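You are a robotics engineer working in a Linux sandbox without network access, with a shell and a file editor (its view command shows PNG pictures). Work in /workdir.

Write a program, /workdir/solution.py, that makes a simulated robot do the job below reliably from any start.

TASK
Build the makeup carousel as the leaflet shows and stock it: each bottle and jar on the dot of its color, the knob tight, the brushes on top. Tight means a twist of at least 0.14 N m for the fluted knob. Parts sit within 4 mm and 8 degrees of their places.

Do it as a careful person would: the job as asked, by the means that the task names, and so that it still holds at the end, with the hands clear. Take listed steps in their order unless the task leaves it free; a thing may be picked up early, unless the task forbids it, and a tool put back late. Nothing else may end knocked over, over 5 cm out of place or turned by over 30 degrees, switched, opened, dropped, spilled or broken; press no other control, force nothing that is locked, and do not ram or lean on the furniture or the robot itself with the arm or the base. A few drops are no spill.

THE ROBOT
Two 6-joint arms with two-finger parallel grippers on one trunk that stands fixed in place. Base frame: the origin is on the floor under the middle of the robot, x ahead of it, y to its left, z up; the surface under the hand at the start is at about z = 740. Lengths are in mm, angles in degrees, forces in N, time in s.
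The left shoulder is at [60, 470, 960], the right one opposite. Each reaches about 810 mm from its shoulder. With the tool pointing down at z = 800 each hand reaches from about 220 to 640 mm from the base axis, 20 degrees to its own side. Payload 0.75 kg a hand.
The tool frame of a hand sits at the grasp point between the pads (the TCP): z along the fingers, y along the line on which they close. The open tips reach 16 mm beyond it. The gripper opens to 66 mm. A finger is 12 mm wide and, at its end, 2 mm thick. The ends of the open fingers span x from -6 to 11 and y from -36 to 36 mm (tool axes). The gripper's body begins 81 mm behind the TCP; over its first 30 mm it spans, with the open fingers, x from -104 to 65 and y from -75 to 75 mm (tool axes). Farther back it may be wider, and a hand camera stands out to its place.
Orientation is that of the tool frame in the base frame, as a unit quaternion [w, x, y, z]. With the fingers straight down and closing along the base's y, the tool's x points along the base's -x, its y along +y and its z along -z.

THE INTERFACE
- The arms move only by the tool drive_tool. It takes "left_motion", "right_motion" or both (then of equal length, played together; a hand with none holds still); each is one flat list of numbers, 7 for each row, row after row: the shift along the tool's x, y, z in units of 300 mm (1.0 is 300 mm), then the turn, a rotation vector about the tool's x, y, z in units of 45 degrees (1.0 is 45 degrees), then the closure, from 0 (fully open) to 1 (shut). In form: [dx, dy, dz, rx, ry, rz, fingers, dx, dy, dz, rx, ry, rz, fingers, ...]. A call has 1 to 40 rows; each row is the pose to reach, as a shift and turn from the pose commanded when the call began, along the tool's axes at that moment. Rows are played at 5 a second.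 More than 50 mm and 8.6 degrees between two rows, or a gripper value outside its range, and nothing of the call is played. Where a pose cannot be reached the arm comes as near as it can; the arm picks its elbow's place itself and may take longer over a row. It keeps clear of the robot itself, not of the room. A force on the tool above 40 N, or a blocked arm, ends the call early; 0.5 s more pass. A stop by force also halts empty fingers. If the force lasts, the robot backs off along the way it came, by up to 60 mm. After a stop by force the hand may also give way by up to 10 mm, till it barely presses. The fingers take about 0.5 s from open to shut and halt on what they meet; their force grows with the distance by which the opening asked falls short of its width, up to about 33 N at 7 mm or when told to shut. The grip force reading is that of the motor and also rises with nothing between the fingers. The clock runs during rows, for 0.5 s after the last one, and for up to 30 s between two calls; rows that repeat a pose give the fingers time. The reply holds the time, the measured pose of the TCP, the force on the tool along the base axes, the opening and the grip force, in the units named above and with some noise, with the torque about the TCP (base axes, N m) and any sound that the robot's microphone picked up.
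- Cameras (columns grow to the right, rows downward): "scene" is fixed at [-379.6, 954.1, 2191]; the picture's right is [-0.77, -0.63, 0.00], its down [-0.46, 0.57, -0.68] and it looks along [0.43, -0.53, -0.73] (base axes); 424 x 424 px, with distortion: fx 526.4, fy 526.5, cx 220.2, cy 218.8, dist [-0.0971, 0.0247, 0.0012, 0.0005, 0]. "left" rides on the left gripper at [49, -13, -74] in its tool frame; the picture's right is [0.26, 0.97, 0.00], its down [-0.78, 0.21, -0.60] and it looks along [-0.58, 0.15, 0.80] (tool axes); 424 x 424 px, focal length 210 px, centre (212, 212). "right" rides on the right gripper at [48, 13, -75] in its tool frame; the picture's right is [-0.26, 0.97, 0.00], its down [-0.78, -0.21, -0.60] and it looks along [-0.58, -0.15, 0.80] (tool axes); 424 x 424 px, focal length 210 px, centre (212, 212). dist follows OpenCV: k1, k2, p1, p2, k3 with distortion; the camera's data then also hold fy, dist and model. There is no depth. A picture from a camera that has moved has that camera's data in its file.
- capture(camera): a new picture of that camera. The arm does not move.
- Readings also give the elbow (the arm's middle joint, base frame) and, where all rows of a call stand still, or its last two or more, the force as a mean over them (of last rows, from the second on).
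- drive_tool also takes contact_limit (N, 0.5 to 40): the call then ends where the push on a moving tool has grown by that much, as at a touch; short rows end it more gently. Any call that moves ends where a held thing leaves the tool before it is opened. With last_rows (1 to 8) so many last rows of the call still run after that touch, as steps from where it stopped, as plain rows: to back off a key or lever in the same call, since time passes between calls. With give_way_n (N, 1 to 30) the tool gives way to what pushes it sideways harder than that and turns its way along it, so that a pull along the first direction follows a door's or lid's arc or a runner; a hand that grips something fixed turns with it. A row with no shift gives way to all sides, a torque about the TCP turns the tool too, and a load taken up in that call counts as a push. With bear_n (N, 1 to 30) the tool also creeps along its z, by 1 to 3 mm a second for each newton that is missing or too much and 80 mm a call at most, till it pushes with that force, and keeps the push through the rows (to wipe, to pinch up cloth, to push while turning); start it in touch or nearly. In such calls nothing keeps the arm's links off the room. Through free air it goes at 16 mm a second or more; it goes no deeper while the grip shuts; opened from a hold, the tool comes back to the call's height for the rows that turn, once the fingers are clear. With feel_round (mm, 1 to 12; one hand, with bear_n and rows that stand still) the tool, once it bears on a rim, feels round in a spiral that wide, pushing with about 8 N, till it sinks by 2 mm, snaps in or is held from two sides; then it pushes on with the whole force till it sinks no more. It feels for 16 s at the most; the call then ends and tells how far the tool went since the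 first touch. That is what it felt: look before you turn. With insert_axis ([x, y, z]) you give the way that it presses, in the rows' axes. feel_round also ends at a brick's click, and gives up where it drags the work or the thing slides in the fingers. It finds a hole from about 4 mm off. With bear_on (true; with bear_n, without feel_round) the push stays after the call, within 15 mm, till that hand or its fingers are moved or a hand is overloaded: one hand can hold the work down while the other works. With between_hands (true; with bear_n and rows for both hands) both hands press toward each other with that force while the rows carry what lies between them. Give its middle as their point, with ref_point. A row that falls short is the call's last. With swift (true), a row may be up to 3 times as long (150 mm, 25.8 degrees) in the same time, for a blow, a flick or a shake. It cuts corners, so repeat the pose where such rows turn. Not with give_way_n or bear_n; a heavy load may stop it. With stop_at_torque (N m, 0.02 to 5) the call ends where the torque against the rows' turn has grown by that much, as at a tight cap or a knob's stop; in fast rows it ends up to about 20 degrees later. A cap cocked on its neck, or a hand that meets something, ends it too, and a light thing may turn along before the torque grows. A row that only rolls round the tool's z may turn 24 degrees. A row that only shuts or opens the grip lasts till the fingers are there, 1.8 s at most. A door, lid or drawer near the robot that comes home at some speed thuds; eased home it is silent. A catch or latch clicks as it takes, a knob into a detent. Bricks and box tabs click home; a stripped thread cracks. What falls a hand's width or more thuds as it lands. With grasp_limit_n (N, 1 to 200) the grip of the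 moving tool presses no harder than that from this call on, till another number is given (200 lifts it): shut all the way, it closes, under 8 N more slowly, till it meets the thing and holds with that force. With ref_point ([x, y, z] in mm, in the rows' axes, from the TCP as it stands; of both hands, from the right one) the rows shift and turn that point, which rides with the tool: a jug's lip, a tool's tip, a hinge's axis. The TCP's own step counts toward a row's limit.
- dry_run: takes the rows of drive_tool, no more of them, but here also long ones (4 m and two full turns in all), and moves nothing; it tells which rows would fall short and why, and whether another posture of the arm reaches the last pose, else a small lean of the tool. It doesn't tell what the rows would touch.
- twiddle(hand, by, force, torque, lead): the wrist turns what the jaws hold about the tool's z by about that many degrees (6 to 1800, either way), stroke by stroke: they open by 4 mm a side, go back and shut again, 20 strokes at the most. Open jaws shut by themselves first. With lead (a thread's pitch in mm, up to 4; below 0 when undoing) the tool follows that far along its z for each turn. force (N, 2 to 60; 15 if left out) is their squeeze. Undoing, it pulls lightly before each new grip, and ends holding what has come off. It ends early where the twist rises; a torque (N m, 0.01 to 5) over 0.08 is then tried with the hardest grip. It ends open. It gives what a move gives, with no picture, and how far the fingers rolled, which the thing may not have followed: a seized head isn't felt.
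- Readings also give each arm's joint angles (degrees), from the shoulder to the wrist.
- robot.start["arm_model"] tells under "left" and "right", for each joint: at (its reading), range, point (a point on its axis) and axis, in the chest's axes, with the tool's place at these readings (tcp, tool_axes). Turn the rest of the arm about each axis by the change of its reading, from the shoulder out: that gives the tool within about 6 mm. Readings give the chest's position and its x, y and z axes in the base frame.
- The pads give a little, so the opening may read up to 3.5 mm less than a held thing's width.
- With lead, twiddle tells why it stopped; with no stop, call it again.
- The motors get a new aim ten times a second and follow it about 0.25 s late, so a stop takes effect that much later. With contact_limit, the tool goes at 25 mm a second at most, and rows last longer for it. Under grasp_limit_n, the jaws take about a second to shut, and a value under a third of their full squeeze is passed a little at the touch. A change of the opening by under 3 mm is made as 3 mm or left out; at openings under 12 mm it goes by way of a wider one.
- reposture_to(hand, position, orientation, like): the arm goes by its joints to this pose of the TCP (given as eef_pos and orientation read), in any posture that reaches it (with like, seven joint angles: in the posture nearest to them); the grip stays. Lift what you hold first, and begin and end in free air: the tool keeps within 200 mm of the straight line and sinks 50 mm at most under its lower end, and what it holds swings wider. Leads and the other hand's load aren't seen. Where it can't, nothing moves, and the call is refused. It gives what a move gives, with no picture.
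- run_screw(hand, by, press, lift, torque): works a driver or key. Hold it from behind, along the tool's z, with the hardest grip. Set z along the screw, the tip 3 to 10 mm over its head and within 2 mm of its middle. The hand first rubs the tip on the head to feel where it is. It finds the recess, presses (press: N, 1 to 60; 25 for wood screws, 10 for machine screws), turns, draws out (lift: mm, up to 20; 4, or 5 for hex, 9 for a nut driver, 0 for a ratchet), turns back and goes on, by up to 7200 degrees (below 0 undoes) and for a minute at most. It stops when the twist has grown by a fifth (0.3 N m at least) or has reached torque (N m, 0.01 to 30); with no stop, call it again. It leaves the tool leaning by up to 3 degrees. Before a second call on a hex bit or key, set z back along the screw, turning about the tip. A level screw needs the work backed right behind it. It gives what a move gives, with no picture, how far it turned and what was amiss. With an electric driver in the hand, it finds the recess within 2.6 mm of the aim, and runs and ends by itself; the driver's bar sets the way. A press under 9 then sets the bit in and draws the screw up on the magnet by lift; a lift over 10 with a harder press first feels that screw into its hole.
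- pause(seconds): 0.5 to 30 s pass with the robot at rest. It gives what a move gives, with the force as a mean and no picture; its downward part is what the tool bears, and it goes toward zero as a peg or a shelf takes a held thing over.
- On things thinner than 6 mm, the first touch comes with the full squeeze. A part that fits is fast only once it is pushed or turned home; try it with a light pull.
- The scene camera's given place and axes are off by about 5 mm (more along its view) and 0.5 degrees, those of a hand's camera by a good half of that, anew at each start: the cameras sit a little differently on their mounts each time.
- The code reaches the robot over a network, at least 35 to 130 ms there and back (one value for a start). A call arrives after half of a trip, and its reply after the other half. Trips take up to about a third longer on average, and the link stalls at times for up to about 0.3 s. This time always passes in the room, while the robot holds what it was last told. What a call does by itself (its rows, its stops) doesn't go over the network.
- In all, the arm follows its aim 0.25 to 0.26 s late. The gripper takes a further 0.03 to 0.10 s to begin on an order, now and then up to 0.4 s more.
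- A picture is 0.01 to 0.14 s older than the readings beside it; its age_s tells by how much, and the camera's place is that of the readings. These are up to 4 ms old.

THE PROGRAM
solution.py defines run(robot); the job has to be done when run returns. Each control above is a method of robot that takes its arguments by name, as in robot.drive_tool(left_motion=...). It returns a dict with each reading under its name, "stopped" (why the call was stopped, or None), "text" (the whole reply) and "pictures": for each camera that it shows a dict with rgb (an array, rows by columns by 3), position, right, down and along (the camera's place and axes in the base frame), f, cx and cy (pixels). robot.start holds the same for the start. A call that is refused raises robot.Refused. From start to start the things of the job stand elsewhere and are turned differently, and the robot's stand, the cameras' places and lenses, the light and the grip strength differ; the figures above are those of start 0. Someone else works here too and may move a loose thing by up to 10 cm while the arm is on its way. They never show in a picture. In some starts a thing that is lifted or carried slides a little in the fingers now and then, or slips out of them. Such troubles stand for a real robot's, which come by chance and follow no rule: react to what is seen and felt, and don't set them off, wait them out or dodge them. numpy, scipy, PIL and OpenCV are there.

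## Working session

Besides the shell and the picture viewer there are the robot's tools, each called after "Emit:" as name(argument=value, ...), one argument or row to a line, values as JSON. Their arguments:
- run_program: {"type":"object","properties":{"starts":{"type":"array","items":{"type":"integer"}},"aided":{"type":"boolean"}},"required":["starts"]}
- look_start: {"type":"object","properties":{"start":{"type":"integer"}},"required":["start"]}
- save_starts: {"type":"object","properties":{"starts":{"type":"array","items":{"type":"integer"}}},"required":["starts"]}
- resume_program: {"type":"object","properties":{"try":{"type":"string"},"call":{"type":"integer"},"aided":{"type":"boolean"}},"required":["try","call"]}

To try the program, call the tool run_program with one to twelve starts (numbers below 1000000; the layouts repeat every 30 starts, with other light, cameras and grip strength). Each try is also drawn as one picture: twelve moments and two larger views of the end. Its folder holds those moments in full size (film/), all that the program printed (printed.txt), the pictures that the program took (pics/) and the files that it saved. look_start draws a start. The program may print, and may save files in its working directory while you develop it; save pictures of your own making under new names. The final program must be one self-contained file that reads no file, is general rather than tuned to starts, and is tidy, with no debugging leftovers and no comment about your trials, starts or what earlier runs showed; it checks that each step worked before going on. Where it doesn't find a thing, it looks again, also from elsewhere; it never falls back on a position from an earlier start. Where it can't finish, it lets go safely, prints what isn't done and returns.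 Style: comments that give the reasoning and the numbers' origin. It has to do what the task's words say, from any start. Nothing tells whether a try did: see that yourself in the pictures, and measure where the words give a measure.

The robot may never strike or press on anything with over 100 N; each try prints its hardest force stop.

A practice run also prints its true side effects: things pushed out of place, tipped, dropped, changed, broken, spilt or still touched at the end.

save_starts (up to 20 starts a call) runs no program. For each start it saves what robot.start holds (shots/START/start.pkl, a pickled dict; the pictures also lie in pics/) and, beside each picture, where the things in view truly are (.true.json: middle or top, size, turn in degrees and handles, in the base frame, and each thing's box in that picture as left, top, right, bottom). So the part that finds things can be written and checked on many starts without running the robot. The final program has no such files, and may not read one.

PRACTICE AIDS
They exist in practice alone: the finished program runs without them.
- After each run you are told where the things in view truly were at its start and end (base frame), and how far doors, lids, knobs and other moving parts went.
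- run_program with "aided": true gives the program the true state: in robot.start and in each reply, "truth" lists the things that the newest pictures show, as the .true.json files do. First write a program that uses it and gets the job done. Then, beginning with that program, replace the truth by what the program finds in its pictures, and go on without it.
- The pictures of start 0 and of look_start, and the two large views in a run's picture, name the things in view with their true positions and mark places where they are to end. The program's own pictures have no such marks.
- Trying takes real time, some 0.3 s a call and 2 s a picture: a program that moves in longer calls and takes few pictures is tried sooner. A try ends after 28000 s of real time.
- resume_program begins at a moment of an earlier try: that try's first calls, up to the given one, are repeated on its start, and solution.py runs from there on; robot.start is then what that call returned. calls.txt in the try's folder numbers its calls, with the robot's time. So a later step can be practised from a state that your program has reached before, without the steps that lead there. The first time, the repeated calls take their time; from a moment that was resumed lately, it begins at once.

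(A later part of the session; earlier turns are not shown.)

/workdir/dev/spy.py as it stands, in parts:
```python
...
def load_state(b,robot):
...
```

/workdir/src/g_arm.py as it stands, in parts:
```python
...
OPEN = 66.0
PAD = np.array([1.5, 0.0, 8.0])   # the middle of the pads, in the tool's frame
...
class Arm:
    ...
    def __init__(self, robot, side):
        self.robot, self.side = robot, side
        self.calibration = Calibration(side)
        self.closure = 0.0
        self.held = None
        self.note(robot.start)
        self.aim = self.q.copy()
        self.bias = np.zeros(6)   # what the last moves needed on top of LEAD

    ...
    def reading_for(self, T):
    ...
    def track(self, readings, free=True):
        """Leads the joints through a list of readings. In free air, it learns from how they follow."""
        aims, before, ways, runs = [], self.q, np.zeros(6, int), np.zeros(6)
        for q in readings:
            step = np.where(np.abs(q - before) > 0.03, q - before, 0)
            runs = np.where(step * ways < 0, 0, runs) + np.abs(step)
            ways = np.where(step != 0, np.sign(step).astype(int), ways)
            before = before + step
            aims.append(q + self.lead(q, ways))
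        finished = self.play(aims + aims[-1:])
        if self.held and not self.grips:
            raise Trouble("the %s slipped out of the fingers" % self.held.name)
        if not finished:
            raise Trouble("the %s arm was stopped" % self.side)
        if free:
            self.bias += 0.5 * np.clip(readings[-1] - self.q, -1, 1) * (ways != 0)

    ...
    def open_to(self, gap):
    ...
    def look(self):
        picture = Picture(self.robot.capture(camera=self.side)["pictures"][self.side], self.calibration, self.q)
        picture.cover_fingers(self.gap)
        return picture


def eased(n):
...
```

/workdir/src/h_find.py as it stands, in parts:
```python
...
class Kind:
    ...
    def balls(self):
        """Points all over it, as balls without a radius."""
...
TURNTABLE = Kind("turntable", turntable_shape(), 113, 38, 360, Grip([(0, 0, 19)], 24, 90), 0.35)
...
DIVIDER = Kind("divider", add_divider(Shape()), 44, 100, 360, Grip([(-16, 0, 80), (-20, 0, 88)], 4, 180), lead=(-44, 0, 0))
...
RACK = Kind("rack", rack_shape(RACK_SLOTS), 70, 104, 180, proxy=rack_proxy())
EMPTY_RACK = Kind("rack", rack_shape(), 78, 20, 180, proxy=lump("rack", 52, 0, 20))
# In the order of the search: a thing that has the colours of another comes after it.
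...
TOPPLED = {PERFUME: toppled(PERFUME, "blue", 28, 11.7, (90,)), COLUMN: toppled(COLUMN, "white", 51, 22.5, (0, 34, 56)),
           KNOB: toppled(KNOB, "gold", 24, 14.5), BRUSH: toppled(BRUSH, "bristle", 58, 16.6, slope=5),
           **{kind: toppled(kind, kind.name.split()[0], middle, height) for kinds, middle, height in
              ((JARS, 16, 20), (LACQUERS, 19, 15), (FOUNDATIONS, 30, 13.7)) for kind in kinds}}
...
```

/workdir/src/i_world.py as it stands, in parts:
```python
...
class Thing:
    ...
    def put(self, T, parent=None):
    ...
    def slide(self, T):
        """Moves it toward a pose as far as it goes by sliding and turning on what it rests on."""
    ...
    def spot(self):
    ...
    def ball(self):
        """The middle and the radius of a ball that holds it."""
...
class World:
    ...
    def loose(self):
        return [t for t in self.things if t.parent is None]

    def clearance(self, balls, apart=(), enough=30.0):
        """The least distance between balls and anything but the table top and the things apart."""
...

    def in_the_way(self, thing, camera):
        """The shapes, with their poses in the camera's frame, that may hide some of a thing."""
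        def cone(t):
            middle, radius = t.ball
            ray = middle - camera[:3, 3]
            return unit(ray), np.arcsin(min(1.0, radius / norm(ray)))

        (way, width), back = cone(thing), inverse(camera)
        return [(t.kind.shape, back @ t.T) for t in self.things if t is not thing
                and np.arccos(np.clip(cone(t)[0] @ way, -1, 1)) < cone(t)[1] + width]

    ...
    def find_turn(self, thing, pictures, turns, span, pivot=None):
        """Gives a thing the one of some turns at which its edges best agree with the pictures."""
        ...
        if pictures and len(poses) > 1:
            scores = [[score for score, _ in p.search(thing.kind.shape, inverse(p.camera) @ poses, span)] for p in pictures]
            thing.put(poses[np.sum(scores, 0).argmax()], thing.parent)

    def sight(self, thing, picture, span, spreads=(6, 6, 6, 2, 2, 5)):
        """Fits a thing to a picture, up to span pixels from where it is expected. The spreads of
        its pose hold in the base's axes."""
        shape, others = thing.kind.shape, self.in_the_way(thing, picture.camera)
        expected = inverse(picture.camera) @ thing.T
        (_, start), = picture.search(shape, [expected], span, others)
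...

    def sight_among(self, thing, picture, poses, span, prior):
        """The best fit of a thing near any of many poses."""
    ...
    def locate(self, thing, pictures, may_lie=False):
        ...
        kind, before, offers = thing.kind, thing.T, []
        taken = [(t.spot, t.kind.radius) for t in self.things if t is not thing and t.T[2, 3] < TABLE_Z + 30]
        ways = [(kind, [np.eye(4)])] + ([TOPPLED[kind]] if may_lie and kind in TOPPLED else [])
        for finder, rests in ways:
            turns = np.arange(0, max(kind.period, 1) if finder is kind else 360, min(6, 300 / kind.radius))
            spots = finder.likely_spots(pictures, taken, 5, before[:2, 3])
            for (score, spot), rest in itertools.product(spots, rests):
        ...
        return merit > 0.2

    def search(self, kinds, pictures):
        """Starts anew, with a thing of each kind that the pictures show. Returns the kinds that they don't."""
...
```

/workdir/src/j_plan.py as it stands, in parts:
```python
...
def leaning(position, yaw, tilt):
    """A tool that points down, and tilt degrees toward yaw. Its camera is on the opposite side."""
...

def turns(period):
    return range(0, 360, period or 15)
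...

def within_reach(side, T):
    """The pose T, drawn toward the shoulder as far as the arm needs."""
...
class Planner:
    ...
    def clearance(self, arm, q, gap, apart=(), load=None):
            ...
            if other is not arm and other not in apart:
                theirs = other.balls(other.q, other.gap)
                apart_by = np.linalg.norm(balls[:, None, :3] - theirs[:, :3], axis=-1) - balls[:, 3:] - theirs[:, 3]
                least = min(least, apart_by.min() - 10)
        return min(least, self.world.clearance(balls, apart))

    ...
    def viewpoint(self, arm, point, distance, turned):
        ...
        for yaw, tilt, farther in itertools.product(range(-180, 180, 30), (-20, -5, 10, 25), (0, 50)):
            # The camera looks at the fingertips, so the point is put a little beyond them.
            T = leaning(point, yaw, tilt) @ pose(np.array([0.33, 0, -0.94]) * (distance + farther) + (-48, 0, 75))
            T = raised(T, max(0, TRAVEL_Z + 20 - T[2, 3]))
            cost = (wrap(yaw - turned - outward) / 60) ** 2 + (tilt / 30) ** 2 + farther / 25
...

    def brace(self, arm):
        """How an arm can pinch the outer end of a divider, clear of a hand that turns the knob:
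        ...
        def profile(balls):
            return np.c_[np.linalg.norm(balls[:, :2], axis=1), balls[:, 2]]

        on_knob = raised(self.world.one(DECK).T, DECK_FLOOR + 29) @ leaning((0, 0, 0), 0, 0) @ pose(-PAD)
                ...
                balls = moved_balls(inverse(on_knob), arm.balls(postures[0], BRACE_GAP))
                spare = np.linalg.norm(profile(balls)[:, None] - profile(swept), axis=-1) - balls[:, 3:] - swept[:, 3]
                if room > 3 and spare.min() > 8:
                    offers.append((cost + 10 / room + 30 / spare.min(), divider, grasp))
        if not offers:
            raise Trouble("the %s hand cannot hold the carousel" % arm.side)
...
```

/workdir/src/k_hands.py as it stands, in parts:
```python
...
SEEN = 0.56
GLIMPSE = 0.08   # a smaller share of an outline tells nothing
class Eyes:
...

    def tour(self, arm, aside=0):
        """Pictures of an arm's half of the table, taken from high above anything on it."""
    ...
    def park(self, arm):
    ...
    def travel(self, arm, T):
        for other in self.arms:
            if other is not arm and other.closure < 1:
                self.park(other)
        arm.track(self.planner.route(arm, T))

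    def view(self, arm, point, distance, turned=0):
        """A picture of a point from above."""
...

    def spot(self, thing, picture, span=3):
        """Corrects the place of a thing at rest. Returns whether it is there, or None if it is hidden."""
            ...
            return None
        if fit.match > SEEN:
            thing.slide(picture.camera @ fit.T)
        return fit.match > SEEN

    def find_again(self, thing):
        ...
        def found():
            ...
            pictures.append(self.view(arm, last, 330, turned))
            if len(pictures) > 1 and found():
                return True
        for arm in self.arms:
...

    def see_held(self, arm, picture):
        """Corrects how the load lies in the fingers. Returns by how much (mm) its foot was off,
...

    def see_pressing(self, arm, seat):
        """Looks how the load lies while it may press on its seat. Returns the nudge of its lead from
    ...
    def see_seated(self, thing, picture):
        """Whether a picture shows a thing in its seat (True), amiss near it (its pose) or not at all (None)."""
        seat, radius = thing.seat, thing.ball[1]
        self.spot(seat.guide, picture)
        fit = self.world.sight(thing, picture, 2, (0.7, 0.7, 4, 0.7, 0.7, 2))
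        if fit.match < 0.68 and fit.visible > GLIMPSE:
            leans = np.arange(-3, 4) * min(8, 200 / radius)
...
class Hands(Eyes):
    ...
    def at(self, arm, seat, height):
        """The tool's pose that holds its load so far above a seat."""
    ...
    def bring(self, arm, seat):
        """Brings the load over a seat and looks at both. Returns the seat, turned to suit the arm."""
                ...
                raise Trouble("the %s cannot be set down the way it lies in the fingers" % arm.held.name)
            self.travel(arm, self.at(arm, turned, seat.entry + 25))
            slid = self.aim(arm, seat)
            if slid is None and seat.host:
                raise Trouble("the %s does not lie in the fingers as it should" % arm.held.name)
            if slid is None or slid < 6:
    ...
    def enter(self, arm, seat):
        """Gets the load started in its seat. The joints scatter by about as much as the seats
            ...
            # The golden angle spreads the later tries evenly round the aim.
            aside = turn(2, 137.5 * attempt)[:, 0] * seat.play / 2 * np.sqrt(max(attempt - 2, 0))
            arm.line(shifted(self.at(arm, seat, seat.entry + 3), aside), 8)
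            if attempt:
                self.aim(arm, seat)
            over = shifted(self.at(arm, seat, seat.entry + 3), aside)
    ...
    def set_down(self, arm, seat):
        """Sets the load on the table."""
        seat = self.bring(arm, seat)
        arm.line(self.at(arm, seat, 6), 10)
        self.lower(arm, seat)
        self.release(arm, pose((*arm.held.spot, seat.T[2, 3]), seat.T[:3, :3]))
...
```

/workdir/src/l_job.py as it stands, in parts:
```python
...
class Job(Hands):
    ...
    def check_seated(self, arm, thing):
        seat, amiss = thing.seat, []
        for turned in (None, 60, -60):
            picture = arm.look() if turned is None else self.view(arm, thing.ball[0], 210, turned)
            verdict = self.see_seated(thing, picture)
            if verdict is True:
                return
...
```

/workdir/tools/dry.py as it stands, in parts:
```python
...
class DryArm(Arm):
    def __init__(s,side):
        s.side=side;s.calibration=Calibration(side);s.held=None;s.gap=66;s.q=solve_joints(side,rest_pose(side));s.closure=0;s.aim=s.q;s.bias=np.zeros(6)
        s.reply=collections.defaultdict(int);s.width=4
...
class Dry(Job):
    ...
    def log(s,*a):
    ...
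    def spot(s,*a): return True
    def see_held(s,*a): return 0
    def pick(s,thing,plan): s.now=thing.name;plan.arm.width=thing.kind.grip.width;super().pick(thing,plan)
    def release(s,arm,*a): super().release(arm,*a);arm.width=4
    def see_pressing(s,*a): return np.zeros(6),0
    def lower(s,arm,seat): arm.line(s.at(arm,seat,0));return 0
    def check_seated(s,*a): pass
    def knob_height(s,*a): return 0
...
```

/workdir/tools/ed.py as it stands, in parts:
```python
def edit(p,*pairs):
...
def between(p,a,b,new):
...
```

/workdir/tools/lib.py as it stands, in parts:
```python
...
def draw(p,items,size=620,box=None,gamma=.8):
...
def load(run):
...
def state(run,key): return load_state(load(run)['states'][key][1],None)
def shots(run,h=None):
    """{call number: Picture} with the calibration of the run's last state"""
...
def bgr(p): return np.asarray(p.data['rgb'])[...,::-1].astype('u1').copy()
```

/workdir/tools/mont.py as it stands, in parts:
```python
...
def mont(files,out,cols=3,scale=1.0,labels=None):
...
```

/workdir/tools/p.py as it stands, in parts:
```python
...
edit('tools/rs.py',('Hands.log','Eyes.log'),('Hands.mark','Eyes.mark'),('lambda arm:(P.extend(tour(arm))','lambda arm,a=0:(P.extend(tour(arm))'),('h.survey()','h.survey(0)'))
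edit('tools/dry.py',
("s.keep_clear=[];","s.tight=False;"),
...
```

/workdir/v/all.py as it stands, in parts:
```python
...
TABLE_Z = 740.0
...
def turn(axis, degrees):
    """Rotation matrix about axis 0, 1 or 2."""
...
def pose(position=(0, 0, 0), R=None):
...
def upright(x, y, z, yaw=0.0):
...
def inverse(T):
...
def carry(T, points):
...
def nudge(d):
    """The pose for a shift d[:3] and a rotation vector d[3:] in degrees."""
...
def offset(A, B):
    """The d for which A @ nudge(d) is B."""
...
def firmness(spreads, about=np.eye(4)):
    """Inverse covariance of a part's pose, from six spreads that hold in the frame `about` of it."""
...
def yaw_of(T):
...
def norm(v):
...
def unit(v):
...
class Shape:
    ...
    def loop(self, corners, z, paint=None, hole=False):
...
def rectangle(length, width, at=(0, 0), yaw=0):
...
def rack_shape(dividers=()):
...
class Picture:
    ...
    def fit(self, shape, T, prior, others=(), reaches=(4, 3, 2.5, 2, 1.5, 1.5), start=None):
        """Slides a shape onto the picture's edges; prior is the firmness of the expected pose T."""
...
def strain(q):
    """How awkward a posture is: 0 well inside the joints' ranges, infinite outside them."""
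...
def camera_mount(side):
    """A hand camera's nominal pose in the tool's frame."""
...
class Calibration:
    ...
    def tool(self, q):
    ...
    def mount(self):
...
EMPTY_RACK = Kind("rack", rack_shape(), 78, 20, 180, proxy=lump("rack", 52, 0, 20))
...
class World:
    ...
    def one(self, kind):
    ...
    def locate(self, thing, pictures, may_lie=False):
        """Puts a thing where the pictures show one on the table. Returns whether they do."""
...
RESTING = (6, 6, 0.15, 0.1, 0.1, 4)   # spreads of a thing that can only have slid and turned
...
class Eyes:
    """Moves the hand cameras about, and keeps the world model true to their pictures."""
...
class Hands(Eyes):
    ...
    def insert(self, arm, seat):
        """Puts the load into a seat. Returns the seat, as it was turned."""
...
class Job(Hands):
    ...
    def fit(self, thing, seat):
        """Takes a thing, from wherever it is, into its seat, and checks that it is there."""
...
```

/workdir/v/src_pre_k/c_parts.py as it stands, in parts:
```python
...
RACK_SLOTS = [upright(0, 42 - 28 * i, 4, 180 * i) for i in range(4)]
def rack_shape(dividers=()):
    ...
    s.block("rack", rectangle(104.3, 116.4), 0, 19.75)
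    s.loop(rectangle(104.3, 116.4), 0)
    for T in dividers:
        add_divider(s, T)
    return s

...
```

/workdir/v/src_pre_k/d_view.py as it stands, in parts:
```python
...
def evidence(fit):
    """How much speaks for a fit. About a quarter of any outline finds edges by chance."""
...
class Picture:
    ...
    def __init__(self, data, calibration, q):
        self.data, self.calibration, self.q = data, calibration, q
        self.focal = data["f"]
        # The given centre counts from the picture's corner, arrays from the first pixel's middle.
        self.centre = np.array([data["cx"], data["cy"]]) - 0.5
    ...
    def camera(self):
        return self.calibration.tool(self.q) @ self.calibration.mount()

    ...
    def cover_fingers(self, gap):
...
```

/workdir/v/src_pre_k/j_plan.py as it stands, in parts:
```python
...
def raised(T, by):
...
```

View /workdir/v/a.png

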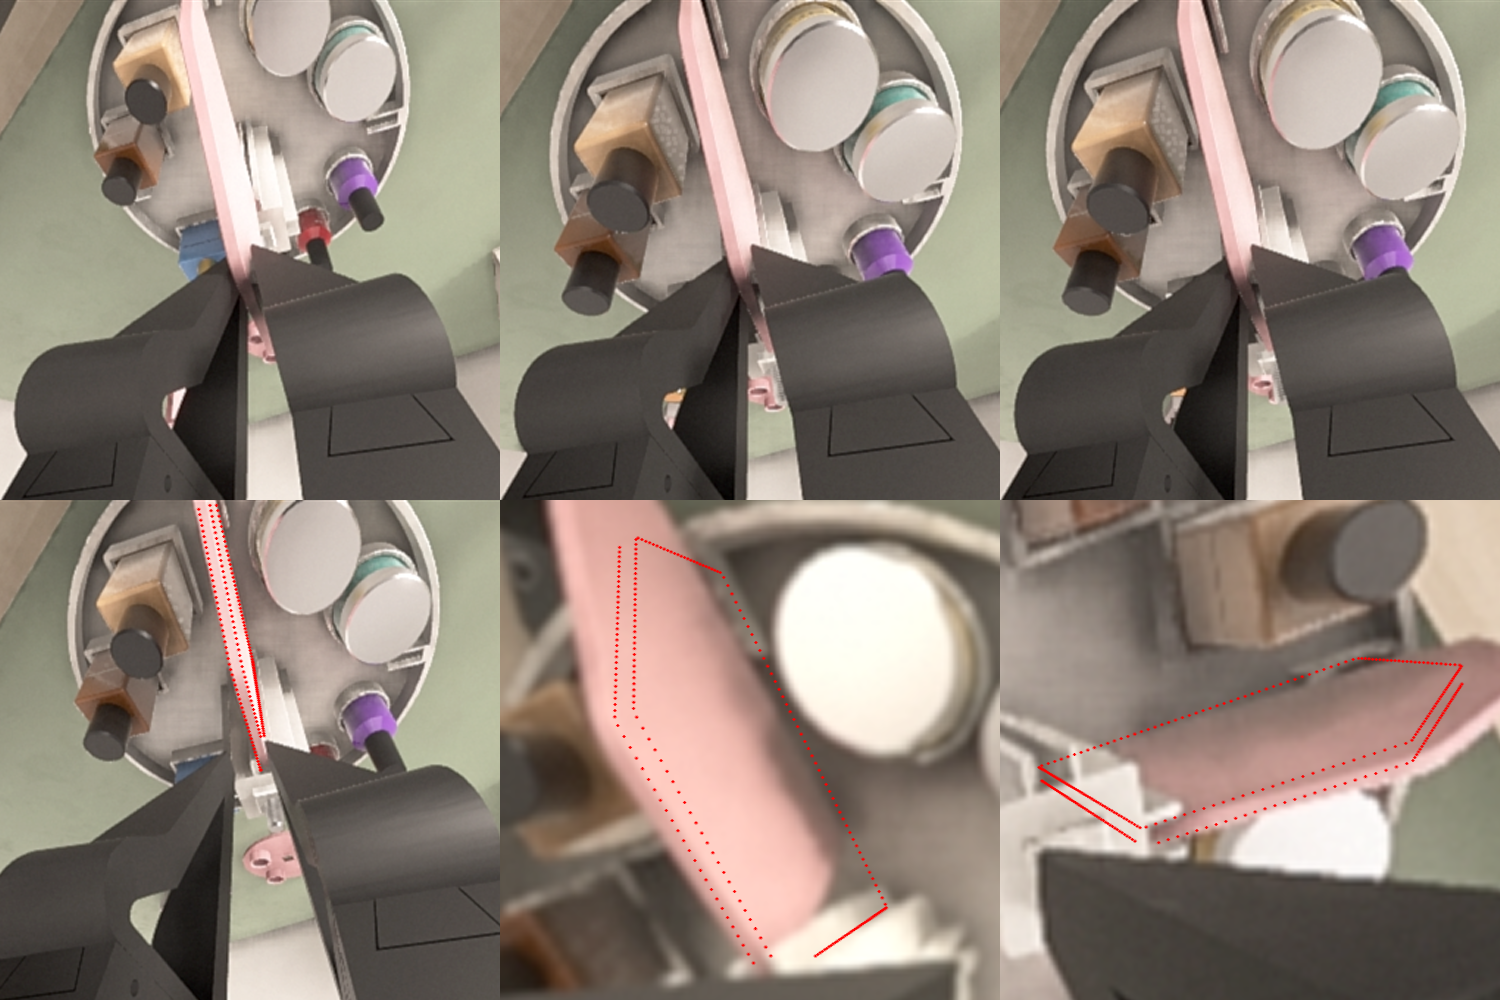

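```bash
cd /workdir; awk '$1>=488 && $1<=594' runs/032_start1/log.txt | grep -v -E "rocked|spot turn" | cut -c1-130; cat > /tmp/t.py <<'E'
import sys;sys.path.insert(0,'/workdir/tools')
from lib import *
ims=[]
S=shots('032_start24');h=state('032_start24','trouble1');r=h.world.one(EMPTY_RACK)
s=rack_shape()
for i in range(4): s.loop(rectangle(90,5.5,(0,42-28*i)),19.75,hole=True)
for c in (620,636):
    p=S[c];f=p.fit(EMPTY_RACK.shape,inverse(p.camera)@r.T,firmness((5,5,1,1,1,3)));print(f.match);ims.append(draw(p,[(s,f.T)],600))
S=shots('032_start1')
for c in (523,525,536,538): 
    c=max(k for k in S if k<=c);ims.append(cv2.resize(bgr(S[c]),(600,600)));print(c)
mont(ims,'/workdir/v/a.png',3,1)
E
python3 /tmp/t.py
```

```text
488 held [-0.24  0.07 -0.    0.33  0.63 -0.35] 0.9 0.43
488 lie [-3.19  1.97 94.46 -0.8  -0.03  1.  ] 0.9 [-4.2, -6.8, 5.0]
490 held [-0.08  0.09 -0.04  0.24  1.52 -0.23] 0.92 0.44
490 lie [-2.2   2.18 94.25 -0.9   0.85  1.13] 0.9 [-0.8, -2.5, 6.5]
492 held [ 0.03 -0.01  0.01 -0.18  0.24  0.25] 0.9 0.43
496 held [-0.21 -0.05  0.05 -0.17  0.35  0.01] 0.97 0.44
496 lie [-0.89  3.89 94.17 -0.11 -0.61  0.33] 1.0 [9.9, 17.5, 3.5]
498 held [ 0.16  0.3  -0.12  0.34  3.62 -0.31] 0.92 0.45
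498 lie [-1.39  3.52 93.81  0.15  2.69  0.46] 1.0 [3.5, 4.8, 10.4]
500 held [ 0.13  0.03  0.03 -0.09  0.16  0.18] 0.92 0.44
505 held [-0.02  0.05  0.05  0.09  0.07 -0.24] 0.96 0.44
505 lie [-1.19  1.55 93.39 -0.51 -0.86  0.3 ] 0.9 [0.0, -1.0, 7.1]
506 lowered 84 [ 8.8   0.17 90.17  0.5  -0.6  -0.25] [0.9, -0.3, 9.6]
508 held [ 0.23  0.26 -0.37  0.18  5.37 -0.11] 0.96 0.45
509 lowered 81 [ 0.9   1.75 91.82  0.8  -0.4   0.45] [5.8, 12.2, 6.1]
511 held [ 0.    0.13 -0.02  0.16  2.34 -0.03] 0.97 0.43
512 lowered 82 [ 1.39  3.28 91.81  0.82 -0.37  1.82] [5.4, 13.2, 6.4]
514 held [-0.04  0.07  0.02  0.04  1.51 -0.03] 0.95 0.42
515 lowered 81 [ 5.61 -0.16 88.93  0.4  -0.66 -0.92] [0.3, -0.1, 9.4]
517 held [ 0.24  0.05 -0.29  0.01  5.05 -0.06] 0.91 0.39
518 lowered 81 [ 3.76  2.93 90.35  0.66 -0.23  2.61] [6.2, 11.4, 4.5]
520 held [ 0.07 -0.01 -0.32 -0.02  5.56 -0.06] 0.96 0.37
521 lowered 80 [ 9.49 -5.07 86.18  0.06 -0.83 -2.78] [0.2, -7.1, 6.1]
523 held [ 0.65 -0.56 -0.49 -0.15  5.36  0.56] 0.69 0.34
523 slid? [ 1.9  -0.6   4.88 -0.31 11.   -0.61] 0.98 0.34
525 held [-0.11 -0.11  0.04 -0.05 -0.04  0.06] 0.98 0.34
525 lie [-8.49 -3.48 88.38 -0.3  11.25  0.33] 0.0 [-2.0, -5.5, 0.7]
525 SAY Try 2 with the divider: the divider sticks.
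526 MARK trouble3 1005 70 249
529 held [-0.18  0.11  0.03  0.09  0.17 -0.02] 0.98 0.34
529 spot rack [-0.89  0.66  0.    0.08] 0.88 0.08
533 held [-0.    0.22 -0.04  0.16  0.52 -0.25] 0.98 0.34
533 lie [-1.28 -0.94  7.56 -0.54  0.81 -0.01] 0.0 [-4.1, -6.0, 3.7]
534 lowered -2 [ 0.5  -2.56 -1.46 -0.64  0.17  0.1 ] [0.5, -0.5, 5.4]
536 held [-0.12  0.09 -0.08  0.23  0.17 -0.18] 0.98 0.34
536 lie [ 0.12 -2.92 -1.13 -0.94  0.36  0.06] 0.0 [1.7, 0.5, 0.9]
594 SAY Try 3 with the divider: the rack is not to be found.
0.9452054794520548
0.8869565217391304
523
525
536
536
```

View /workdir/v/a.png

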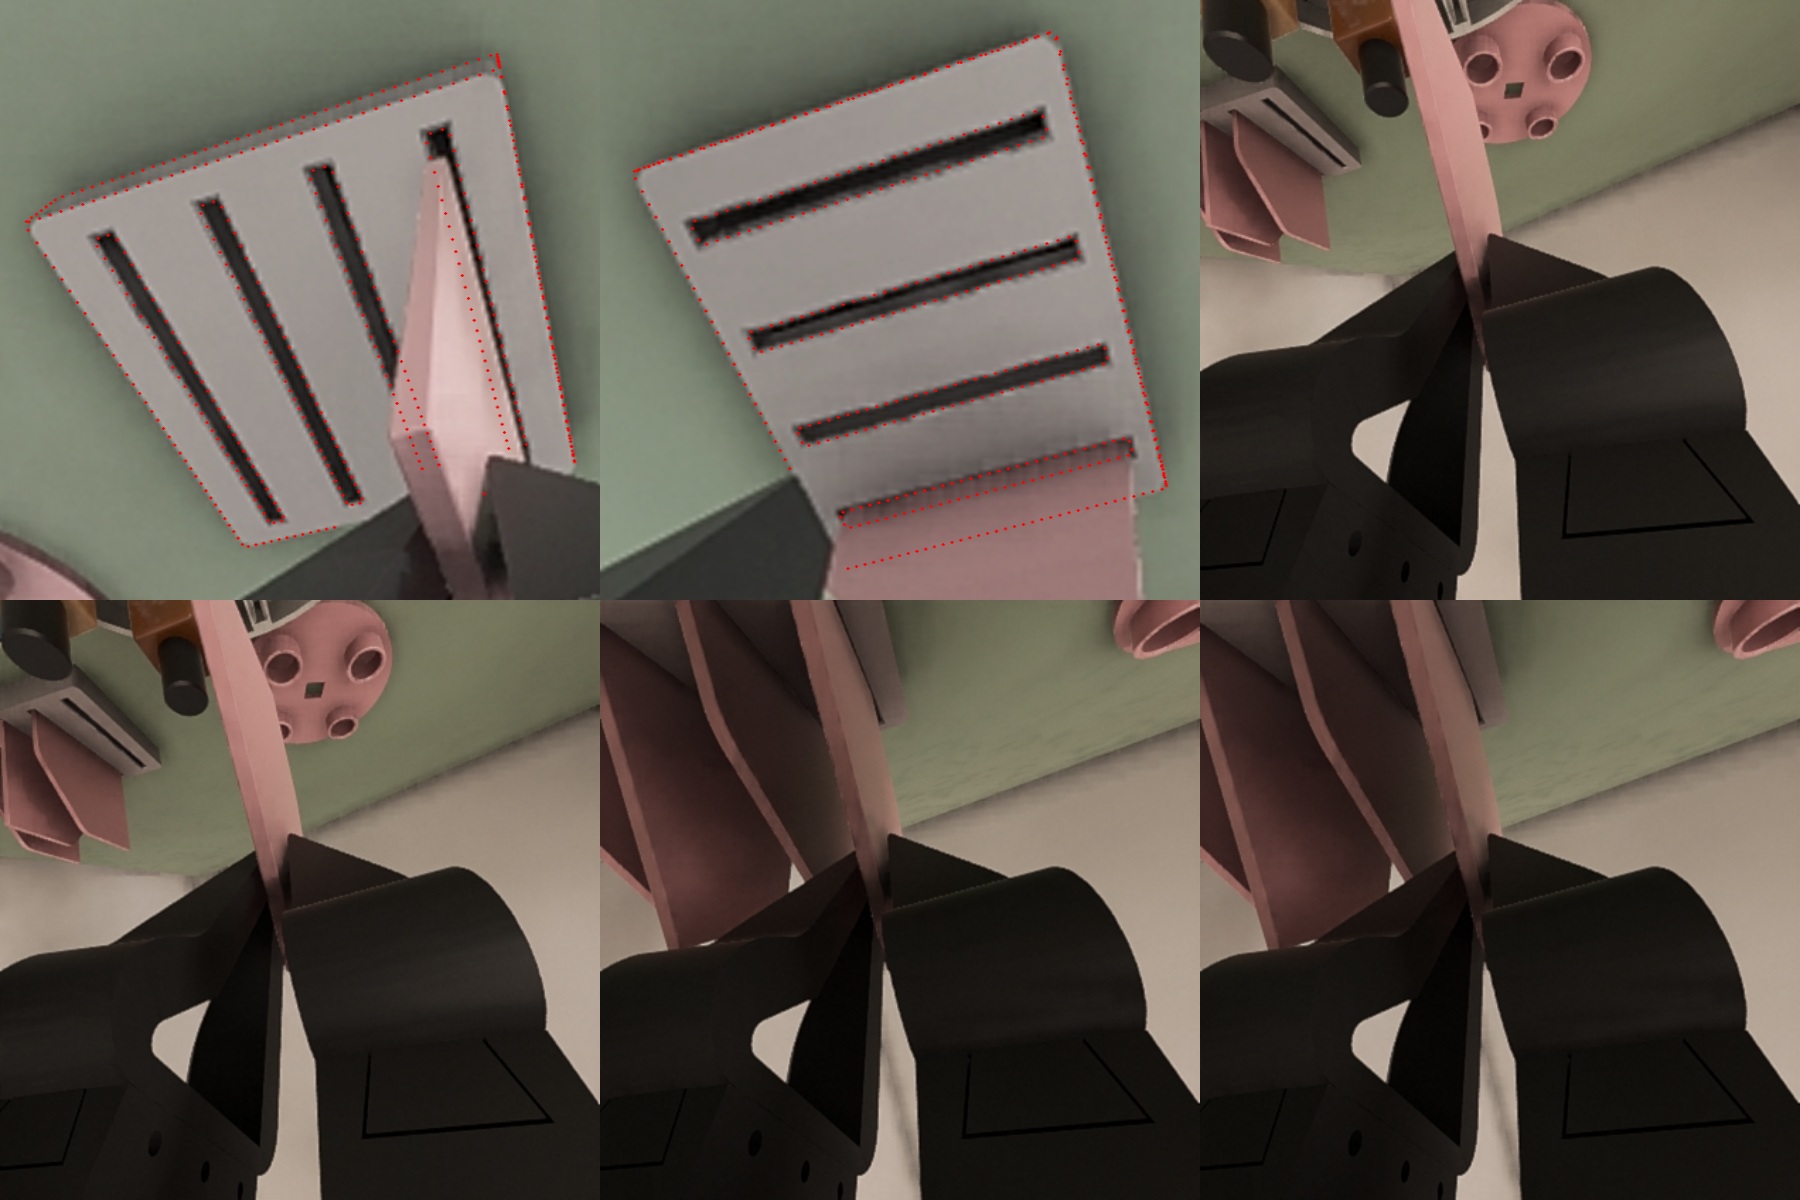

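```bash
cd /workdir; cp -r src v/src_032; cat > /tmp/e.py <<'E'
import sys;sys.path.insert(0,'/workdir/tools')
from ed import *
edit('src/c_parts.py',('''    s.loop(rectangle(104.3, 116.4), 0)
''','''    s.loop(rectangle(104.3, 116.4), 0)
    for slot in RACK_SLOTS:
        s.loop(rectangle(90, 5.5, slot[:2, 3]), 19.75, hole=True)
'''))
edit('src/d_view.py',('''        self.focal = data["f"]
''','''        self.skew = np.eye(4)   # a correction of the camera's place
        self.focal = data["f"]
'''),("return self.calibration.tool(self.q) @ self.calibration.mount()","return self.skew @ self.calibration.tool(self.q) @ self.calibration.mount()"))
edit('src/g_arm.py',('''        self.held = None
''','''        self.held = None
        self.skew = None   # while it watches the other hand: what makes the two see things alike
'''),('''        aims, before, ways, runs = [], self.q, np.zeros(6, int), np.zeros(6)
''','''        aims, before, ways, runs, self.skew = [], self.q, np.zeros(6, int), np.zeros(6), None
'''),('''        picture.cover_fingers(self.gap)
''','''        picture.cover_fingers(self.gap)
        if self.skew is not None:
            picture.skew = self.skew
'''))
edit('src/i_world.py',('''    def in_the_way(self, thing, camera):''','''    def shape(self, thing):
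        """What a thing is looked for by. The rack is mostly hidden by its dividers, so they count too."""
        if thing.kind is EMPTY_RACK:
            return rack_shape([t.local for t in self.things if t.parent is thing])
        return thing.kind.shape

    def in_the_way(self, thing, camera):'''),
('''for t in self.things if t is not thing
                and np.arccos''','''for t in self.things
                if t is not thing and not (t.parent is thing and thing.kind is EMPTY_RACK)
                and np.arccos'''),
('''            scores = [[score for score, _ in p.search(thing.kind.shape, inverse(p.camera) @ poses, span)] for p in pictures]
''','''            shape = self.shape(thing)
            scores = [[score for score, _ in p.search(shape, inverse(p.camera) @ poses, span)] for p in pictures]
'''),
('''        shape, others = thing.kind.shape, self.in_the_way(thing, picture.camera)
        expected =''','''        shape, others = self.shape(thing), self.in_the_way(thing, picture.camera)
        expected ='''),
('''        taken = [(t.spot, t.kind.radius) for t in self.things if t is not thing and t.T[2, 3] < TABLE_Z + 30]
        ways = [(kind, [np.eye(4)])] + ([TOPPLED[kind]] if may_lie and kind in TOPPLED else [])
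''','''        taken = [(t.spot, t.kind.radius) for t in self.things
                 if thing not in (t, t.parent) and t.T[2, 3] < TABLE_Z + 30]
        ways = [(kind, [np.eye(4)])] + ([TOPPLED[kind]] if may_lie and kind in TOPPLED else [])
        ways += [(RACK, [np.eye(4)])] * (kind is EMPTY_RACK)
'''))
edit('src/h_find.py',('rack_shape(), 78, 20, 180,','rack_shape(), 78, 20, 360,'))
edit('src/j_plan.py',('''def turns(period):''','''def facing(point, yaw, tilt, distance):
    """A leaning tool whose camera sees a point from some distance, a little short of the fingertips."""
    return leaning(point, yaw, tilt) @ pose(np.array([0.33, 0, -0.94]) * distance + (-48, 0, 75))


def turns(period):'''),
('''def within_reach(''','''def room_between(these, those):
    """The least distance between two sets of balls, in space or in a plane."""
    return (np.linalg.norm(these[:, None, :-1] - those[:, :-1], axis=-1) - these[:, -1:] - those[:, -1]).min()


def within_reach('''),
('''                theirs = other.balls(other.q, other.gap)
                apart_by = np.linalg.norm(balls[:, None, :3] - theirs[:, :3], axis=-1) - balls[:, 3:] - theirs[:, 3]
                least = min(least, apart_by.min() - 10)
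''','''                least = min(least, room_between(balls, other.balls(other.q, other.gap)) - 10)
'''),
('''            # The camera looks at the fingertips, so the point is put a little beyond them.
            T = leaning(point, yaw, tilt) @ pose(np.array([0.33, 0, -0.94]) * (distance + farther) + (-48, 0, 75))
''','''            T = facing(point, yaw, tilt, distance + farther)
'''),
('''    def brace(self, arm):''','''    def lookout(self, helper, arm, seat):
        """A pose from which a helper sees the face of the divider that an arm holds over a seat, all
        the way down, or None."""
        swept = np.vstack([arm.balls(arm.reading_for(raised(arm.T, -by)), arm.gap) for by in (0, 60, 120)])
        point, offers = carry(seat.T, (-10, 0, 105)), []
        for yaw, tilt, distance in itertools.product(turns(0), (20, 35, 50), (230, 280, 330)):
            T, edge_on = facing(point, yaw, tilt, distance), np.cos(np.radians(yaw - yaw_of(seat.T))) ** 2
            if edge_on < 0.7:
                cost = 3 * edge_on + ((tilt - 35) / 20) ** 2 + distance / 80
                offers.append((cost + strain(helper.calibration.reading_for(T)), T))
        for cost, T in sorted(offers, key=lambda offer: offer[0]):
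            if cost < np.inf:
                q = helper.reading_for(T)
                if self.clearance(helper, q, OPEN) > 25 and room_between(helper.balls(q, OPEN), swept) > 35:
                    return T
        return None

    def brace(self, arm):'''),
('''            return np.c_[np.linalg.norm(balls[:, :2], axis=1), balls[:, 2]]
''','''            return np.c_[np.linalg.norm(balls[:, :2], axis=1), balls[:, 2:]]
'''),
('''                spare = np.linalg.norm(profile(balls)[:, None] - profile(swept), axis=-1) - balls[:, 3:] - swept[:, 3]
                if room > 3 and spare.min() > 8:
                    offers.append((cost + 10 / room + 30 / spare.min(), divider, grasp))
''','''                spare = room_between(profile(balls), profile(swept))
                if room > 3 and spare > 8:
                    offers.append((cost + 10 / room + 30 / spare, divider, grasp))
'''))
between('src/k_hands.py','    def see_held(self','    def see_pressing(self','''    def post(self, arm, seat):
        """A hand sees its own divider edge on. This posts the other hand where it sees its face."""
        helper, guide = self.other(arm), seat.guide
        self.spot(guide, arm.look(), 4)
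        T = self.planner.lookout(helper, arm, seat)
        if T is not None:
            self.travel(helper, T)
            helper.open_to(OPEN)
            # The arms' calibrations differ by a millimetre or two. What both see takes that out.
            picture = helper.look()
            fit = self.world.sight(guide, picture, 4, (3, 3, 1.5, 0.2, 0.2, 0.5))
            self.log("post", offset(guide.T, picture.camera @ fit.T), round(fit.match, 2), round(fit.visible, 2))
            helper.skew = guide.T @ inverse(picture.camera @ fit.T) if fit.match > SEEN else np.eye(4)

    def fit_held(self, arm, picture, spreads, may_slide=True):
        """Corrects how the load lies in the fingers, within spreads in the tool's axes. Returns by
        how much (mm) its foot was off, or None if it is not to be made out."""
        thing, about = arm.held, inverse(arm.held.local) @ pose(PAD)
        expected, others = inverse(picture.camera) @ thing.T, self.world.in_the_way(thing, picture.camera)
        fit = picture.fit(thing.kind.shape, expected, firmness(spreads, about), others, (6, 4, 3, 2, 1.5, 1.5))
        self.log("held", picture.calibration.side, offset(expected @ about, fit.T @ about), round(fit.match, 2), round(fit.visible, 2))
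        if fit.visible < GLIMPSE:
            return 0.0
        # Between flat pads it can slide two ways and swing about the line on which they close.
        for far, good in ((9, 0.72), (21, 0.6)):
            if may_slide and fit.match < good:
                slides = itertools.product(range(-far, far + 1, 3), range(-6, 22, 3), range(-15 - far, 16 + far, 4))
                poses = [thing.T @ about @ nudge((x, 0, z, 0, swung, 0)) @ inverse(about) for x, z, swung in slides]
                best = self.world.sight_among(thing, picture, poses, 3, firmness(np.maximum(spreads, (4, 0, 4, 0, 5, 0)), about))
                self.log("slid?", offset(expected @ about, best.T @ about), round(best.match, 2), round(best.visible, 2))
                fit = best if best.match > 0.65 and evidence(best) > 1.2 * evidence(fit) else fit
        if fit.match < 0.45:
            return None
        thing.put(picture.camera @ fit.T, arm)
        return norm(offset(expected, fit.T)[:3])

    def see_held(self, arm, picture):
        """Like fit_held, with each camera trusted for what it can tell."""
        if arm.held.kind is not DIVIDER:
            return self.fit_held(arm, picture, (0.7, 0.4, 0.3, 0.5, 1.5, 1.5))
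        helper, slid = self.other(arm), 0.0
        if helper.skew is not None:
            slid = self.fit_held(arm, helper.look(), (2, 0.02, 2, 0.02, 3, 0.02))
        self.fit_held(arm, picture, (0.02, 0.4, 0.02, 0.5, 0.02, 1.5), may_slide=False)
        return slid

''')
edit('src/k_hands.py',('''    def tour(self, arm, aside=0):''','''    def other(self, arm):
        return self.arms[arm is self.arms[0]]

    def tour(self, arm, aside=0):'''),
('''        for other in self.arms:
            if other is not arm and other.closure < 1:
                self.park(other)
''','''        if self.other(arm).closure < 1:
            self.park(self.other(arm))
'''),
('''    def spot(self, thing, picture, span=3):''','''    def spot(self, thing, picture, span=3, enough=SEEN):'''),
('''        if fit.match > SEEN:
            thing.slide(picture.camera @ fit.T)
        return fit.match > SEEN
''','''        if fit.match > enough:
            thing.slide(picture.camera @ fit.T)
        return fit.match > enough
'''),
('''            if len(pictures) > 1 and found():
''','''            if self.spot(thing, pictures[-1], 6, 0.8) or (len(pictures) > 1 and found()):
'''),
('''        seat, radius = thing.seat, thing.ball[1]
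''','''        seat, radius = thing.seat, thing.ball[1]
        if thing.kind is DIVIDER and abs(unit(picture.camera[:3, 3] - thing.ball[0]) @ thing.T[:3, 1]) < 0.25:
            return None   # edge on
'''),
('''            self.travel(arm, self.at(arm, turned, seat.entry + 25))
''','''            self.travel(arm, self.at(arm, turned, seat.entry + 25))
            if arm.held.kind is DIVIDER and seat is not arm.held.home:
                self.post(arm, turned)
'''),
('''            aside = turn(2, 137.5 * attempt)[:, 0] * seat.play / 2 * np.sqrt(max(attempt - 2, 0))
''','''            aside = turn(2, 137.5 * attempt)[:, 0] * seat.play / 2 * np.sqrt(max(attempt - 2, 0))
            if thing.kind is DIVIDER and seat is not thing.home:   # its groove is 7 mm deep
                aside += 1.5 * seat.T[:3, 0]
'''),
('''        seat = self.bring(arm, seat)
        try:
            self.enter(arm, seat)''','''        seat = self.bring(arm, seat)
        try:
            self.enter(arm, seat)'''),
("if thing.kind is DIVIDER and seat is not thing.home:","if thing.kind is DIVIDER and seat.host.kind is TURNTABLE:"),
("if arm.held.kind is DIVIDER and seat is not arm.held.home:","if arm.held.kind is DIVIDER and seat.host.kind is TURNTABLE:"))
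edit('src/l_job.py',('''        seat, amiss = thing.seat, []
        for turned in (None, 60, -60):
            picture = arm.look() if turned is None else self.view(arm, thing.ball[0], 210, turned)
''','''        seat, amiss = thing.seat, []
        watcher = arm if self.other(arm).skew is None else self.other(arm)
        for turned in (None, 60, -60, 0):
            picture = watcher.look() if turned is None else self.view(arm, thing.ball[0], 210, turned)
'''))
edit('tools/dry.py',("    def see_held(s,*a): return 0\n","""    def see_held(s,*a): return 0
    def post(s,arm,seat):
        T=s.planner.lookout(s.other(arm),arm,seat)
        if T is None: s.warn.add('no lookout');return
        cam=(T@camera_mount('left'))[:3,3]-carry(seat.T,(0,0,100));s.out.append('[%d %.2f]'%(norm(cam),abs(unit(cam)@seat.T[:3,1])));s.travel(s.other(arm),T)
"""),("s.side=side;","s.side=side;s.skew=None;"))
E
python3 /tmp/e.py; python3 tools/build.py full; cd tools;  (OMP_NUM_THREADS=1 timeout 560 python3 dry.py 0 2 5 8 11 15 > /tmp/dr1.txt 2>&1 &  OMP_NUM_THREADS=1 timeout 560 python3 dry.py 13 24 26 27 12 > /tmp/dr2.txt 2>&1; wait); cat /tmp/dr1.txt /tmp/dr2.txt | sed 's/ rin:.*col:/ /' | cut -c1-420
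```

```text
2490 lines
0 [611, 528] >jar:r0 >col:r0 >kno:r0 r0 div:r3 [280 0.80] div:r3 [280 0.80] div:r1 [283 0.79] div:r1 [232 0.91] dec:r0 kno:r0 bru:l1 bru:l0 bru:r0 bru:l0 3118 28  
2 [573, 522] >lac:r0 >fou:r0 >rin:l0 l0 div:r3 [230 0.93] div:r3 [282 0.80] div:r1 [281 0.80] div:r0 [282 0.80] dec:r0 kno:r0 bru:l0 bru:l0 bru:l0 bru:l0 2918 25  
5 [594, 544] >lac:r0 >jar:r0 >kno:l0 l0 div:r3 [283 0.79] div:r3 [280 0.80] div:r3 [283 0.79] div:r0 [280 0.80] dec:r0 kno:l0 bru:l1 bru:l1 bru:l0 bru:l0 3043 27  
8 [597, 530] >per:r0 >lac:r1 >lac:l0 >rin:r0 >kno:r0 l0 div:r3 [280 0.80] div:r3 [280 0.80] div:r2 [283 0.79] div:r1 [283 0.79] dec:r0 kno:r0 bru:l1 bru:l0 bru:l0 bru:l0 3426 26  
11 [532, 532] >bru:l0 >rin:l0 >kno:r0 l0 div:r3 [282 0.80] div:r3 [229 0.78] div:r2 [230 0.93] div:r0 [282 0.80] dec:r0 kno:r0 bru:l0 bru:l0 bru:l0 bru:l0 3104 30  
15 [524, 541] >per:l0 >kno:l0 l0 div:r3 [231 0.92] div:r3 [282 0.80] div:r2 [229 0.77] div:r1 [230 0.93] dec:r0 kno:l0 bru:l0 bru:l0 bru:l0 bru:l0 3128 28  
13 [586, 499] >jar:r0 >fou:l0 >rin:r0 l0 div:r3 [282 0.80] div:r2 [282 0.80] div:r1 [281 0.81] div:r0 [230 0.93] dec:r0 kno:l0 bru:l1 bru:l0 bru:l0 bru:l0 3232 25  
24 [611, 528] >dec:r0 >kno:r0 l1 div:r3 [280 0.80] div:r3 [280 0.80] div:r1 [283 0.79] div:r1 [232 0.91] dec:r0 kno:r0 bru:l1 bru:l1 bru:l1 bru:l0 3012 34  
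26 [590, 485] >per:r0 >lac:l0 >rin:r0 l0 div:r3 [282 0.80] div:r3 [231 0.93] div:r0 [281 0.81] div:r0 [230 0.93] dec:r0 kno:r0 bru:l1 bru:l0 bru:l0 bru:l0 3211 28  
27 [541, 524] >per:l0 >jar:r0 >bru:l0 >rin:r0 l0 div:r3 [282 0.80] div:r2 [281 0.81] div:r2 [231 0.93] div:r0 [230 0.93] dec:r0 kno:l0 bru:l1 bru:l0 bru:l0 bru:l0 3473 29  
12 [550, 515] >lac:r0 >rin:r0 >col:l0 l0 div:r3 [282 0.80] div:r3 [231 0.93] div:r1 [281 0.81] div:r0 [230 0.93] dec:r0 kno:r0 bru:l0 bru:l0 bru:l0 bru:l0 3099 28  
```

```bash
cd /workdir; cat > /tmp/t.py <<'E'
import sys;sys.path.insert(0,'/workdir/tools')
from lib import *
import re
Eyes.log=lambda s,*a:print('   ',*a)
for n in (12,6,4,1,2,24):
    run='032_start%d'%n;L=load(run);S=shots(run);st=sorted(L['states'].items(),key=lambda x:x[1][0])
    for line in open(f'/workdir/runs/{run}/log.txt'):
        if 'spot rack' in line:
            c=int(line.split()[0]);k,(c0,b)=[x for x in st if x[1][0]<c][-1]
            if 'trouble' in k: continue
            h=load_state(b,None);r=h.world.one(EMPTY_RACK);print(n,line.strip(),k,end='');h.spot(r,S[c],8)
    if n in(6,4,2):
        h=state(run,'trouble1');r=h.world.one(EMPTY_RACK);T=r.T;cs=[c for c in S if c>L['states']['trouble1'][0]];cs=cs if n!=2 else [c for c in cs if c>560]
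        for P in ([S[c] for c in cs[:2]],[S[c] for c in cs[3:21]]):
            r.put(upright(*r.spot+60,TABLE_Z,77));t0=time.time();print(h.world.locate(r,P,True),offset(T,r.T),time.time()-t0)
E
python3 /tmp/t.py
```

```text
12 431 spot rack [-6.58 -1.42 -0.   -0.08] 0.77 0.14 column1    spot rack [ 0.82 -1.1   0.52 -0.25] 0.92 0.34
12 433 spot rack [-1.48 -0.14 -0.   -0.24] 0.82 0.1 column1    spot rack [ 0.35 -1.07  0.54 -0.42] 0.82 0.24
12 483 spot rack [ 2.84 -0.33 -0.02 -0.36] 0.54 0.42 divider1    spot rack [5.44 0.47 0.04 0.49] 0.71 0.48
6 462 spot rack [ 0.59  0.06 -0.03 -0.08] 0.87 0.21 column1    spot rack [ 0.58  0.2  -0.25 -0.01] 0.96 0.4
6 464 spot rack [ 4.57 -0.02  0.   -0.46] 0.6 0.05 column1    spot rack [ 0.43  0.44 -0.41 -0.07] 0.97 0.26
False [67.07 51.98  0.    0.    0.   69.77] 5.932342767715454
True [-0.41 -0.23  0.    0.    0.    0.09] 5.989411115646362
4 440 spot rack [-4.45 -0.77 -0.    0.11] 0.85 0.14 column1    spot rack [ 0.95 -0.    0.37 -0.46] 0.6 0.31
4 442 spot rack [-0.13 -0.28 -0.   -0.13] 0.75 0.1 column1    spot rack [ 0.95 -0.03  0.24 -0.69] 0.57 0.22
4 475 spot rack [ 4.1  -0.23  0.1   0.75] 0.72 0.33 divider1    spot rack [4.5  0.59 0.35 0.22] 0.73 0.43
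4 477 spot rack [-3.86  0.   -0.   -0.09] 0.85 0.04 divider1    spot rack [6.14 0.41 0.24 0.24] 0.81 0.25
True [   0.32    0.78    0.     -0.     -0.   -179.32] 2.9330224990844727
False [74.59 41.82  0.    0.    0.   60.92] 2.822000503540039
1 450 spot rack [-0.42  0.62  0.02  0.  ] 0.93 0.57 column1    spot rack [-0.32  0.62  0.18 -0.07] 0.96 0.48
1 452 spot rack [ 0.38  0.11  0.02 -0.02] 0.95 0.51 column1    spot rack [ 0.04  0.73  0.28 -0.1 ] 0.94 0.44
2 445 spot rack [ 0.7   0.4  -0.03 -0.05] 0.88 0.2 column1    spot rack [ 0.92  0.63 -0.46 -0.04] 0.88 0.39
2 447 spot rack [ 4.48 -2.21  0.    0.17] 0.8 0.12 column1    spot rack [ 0.85  0.82 -0.9  -0.08] 0.91 0.28
2 477 spot rack [-5.05  2.74 -0.06  0.32] 0.88 0.26 divider1    spot rack [-5.14  2.4  -0.35  0.02] 0.83 0.43
2 479 spot rack [-0.01  0.41 -0.05  0.16] 0.86 0.24 divider1    spot rack [-4.99  2.45 -0.5  -0.  ] 0.83 0.42
2 511 spot rack [ 0.3  -0.82 -0.06 -0.7 ] 0.91 0.51 divider2    spot rack [ 0.34 -0.66 -0.19 -0.73] 0.89 0.52
2 513 spot rack [-0.11  0.08 -0.06  0.07] 0.84 0.5 divider2    spot rack [ 0.25 -0.49 -0.27 -0.67] 0.87 0.53
True [  -3.02    0.44    0.     -0.     -0.   -179.76] 6.187838077545166
True [ -0.55   0.7    0.     0.     0.   179.67] 9.433132886886597
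24 444 spot rack [ 0.23 -0.67  0.05 -0.2 ] 0.95 0.23 column1    spot rack [ 0.31 -0.48  0.55 -0.19] 0.97 0.37
24 446 spot rack [-0.06  0.17  0.04  0.22] 0.88 0.21 column1    spot rack [ 0.36 -0.35  0.68 -0.09] 0.96 0.33
24 479 spot rack [-0.1  -0.09  0.18 -0.03] 0.98 0.42 divider1    spot rack [ 0.04 -0.03  0.45 -0.1 ] 0.93 0.48
24 481 spot rack [-0.02 -0.59  0.08 -0.  ] 0.95 0.29 divider1    spot rack [ 0.04 -0.12  0.6  -0.1 ] 0.96 0.41
24 512 spot rack [ 0.4   0.39  0.09 -0.06] 0.93 0.51 divider2    spot rack [ 0.33  0.62  0.32 -0.12] 0.92 0.54
24 514 spot rack [-0.   -0.22  0.09  0.01] 0.9 0.49 divider2    spot rack [ 0.36  0.54  0.43 -0.11] 0.87 0.52
24 550 spot rack [-0.23  0.41  0.16 -0.02] 0.94 0.62 divider3    spot rack [-0.23  0.49  0.19 -0.2 ] 0.94 0.65
24 552 spot rack [0.09 0.02 0.19 0.02] 0.93 0.59 divider3    spot rack [-0.13  0.48  0.23 -0.14] 0.9 0.63
```

```bash
cd /workdir; cat > /tmp/t.py <<'E'
import sys;sys.path.insert(0,'/workdir/tools')
from lib import *
Eyes.log=lambda s,*a:print('   ',*a)
run='032_start4';L=load(run);S=shots(run);ims=[]
h=state(run,'column1');r=h.world.one(EMPTY_RACK)
for c in (440,442):
    p=S[c];f=h.world.sight(r,p,8,RESTING);ims.append(draw(p,[(h.world.shape(r),f.T)],600))
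h=state(run,'trouble1');r=h.world.one(EMPTY_RACK)
for c in [c for c in S if c>L['states']['trouble1'][0]][:3]:
    p=S[c];f=h.world.sight(r,p,6,RESTING);print(c,f.match,f.visible,offset(r.T,p.camera@f.T));ims.append(draw(p,[(h.world.shape(r),f.T)],600))
mont(ims,'/workdir/v/a.png',3,1)
for n in (6,2,12,1):
  run='032_start%d'%n;L=load(run);S=shots(run);k='trouble3' if n==2 else 'trouble2' if n==12 else 'trouble3' if n==1 else 'trouble1';h=state(run,k);r=h.world.one(EMPTY_RACK)
  c0=[int(l.split()[0]) for l in open(f'/workdir/runs/{run}/log.txt') if 'rack is not to be' in l][0]
  for c in [c for c in S if c>c0][:3]:
    p=S[c];f=h.world.sight(r,p,6,RESTING);print(n,c,round(f.match,2),round(f.visible,2),offset(r.T,p.camera@f.T))
E
python3 /tmp/t.py
```

```text
58 0.8790322580645161 0.31876606683804626 [ 0.71 -0.85 -0.    0.01 -0.01  0.62]
60 0.0 0.0 [-0.  0.  0. -0. -0. -0.]Traceback (most recent call last):
  File "/tmp/t.py", line 10, in <module>
    p=S[c];f=h.world.sight(r,p,6,RESTING);print(c,f.match,f.visible,offset(r.T,p.camera@f.T));ims.append(draw(p,[(h.world.shape(r),f.T)],600))
                                                                                                         ~~~~^^^^^^^^^^^^^^^^^^^^^^^^^^^^^^^^
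  File "/workdir/tools/lib.py", line 9, in draw
    if box is None: c=(px.min(0)+px.max(0))/2;r=(px.max(0)-px.min(0)).max()/2+8
                       ~~~~~~^^^
    return umr_minimum(a, axis, None, out, keepdims, initial, where)
ValueError: zero-size array to reduction operation minimum which has no identity
```

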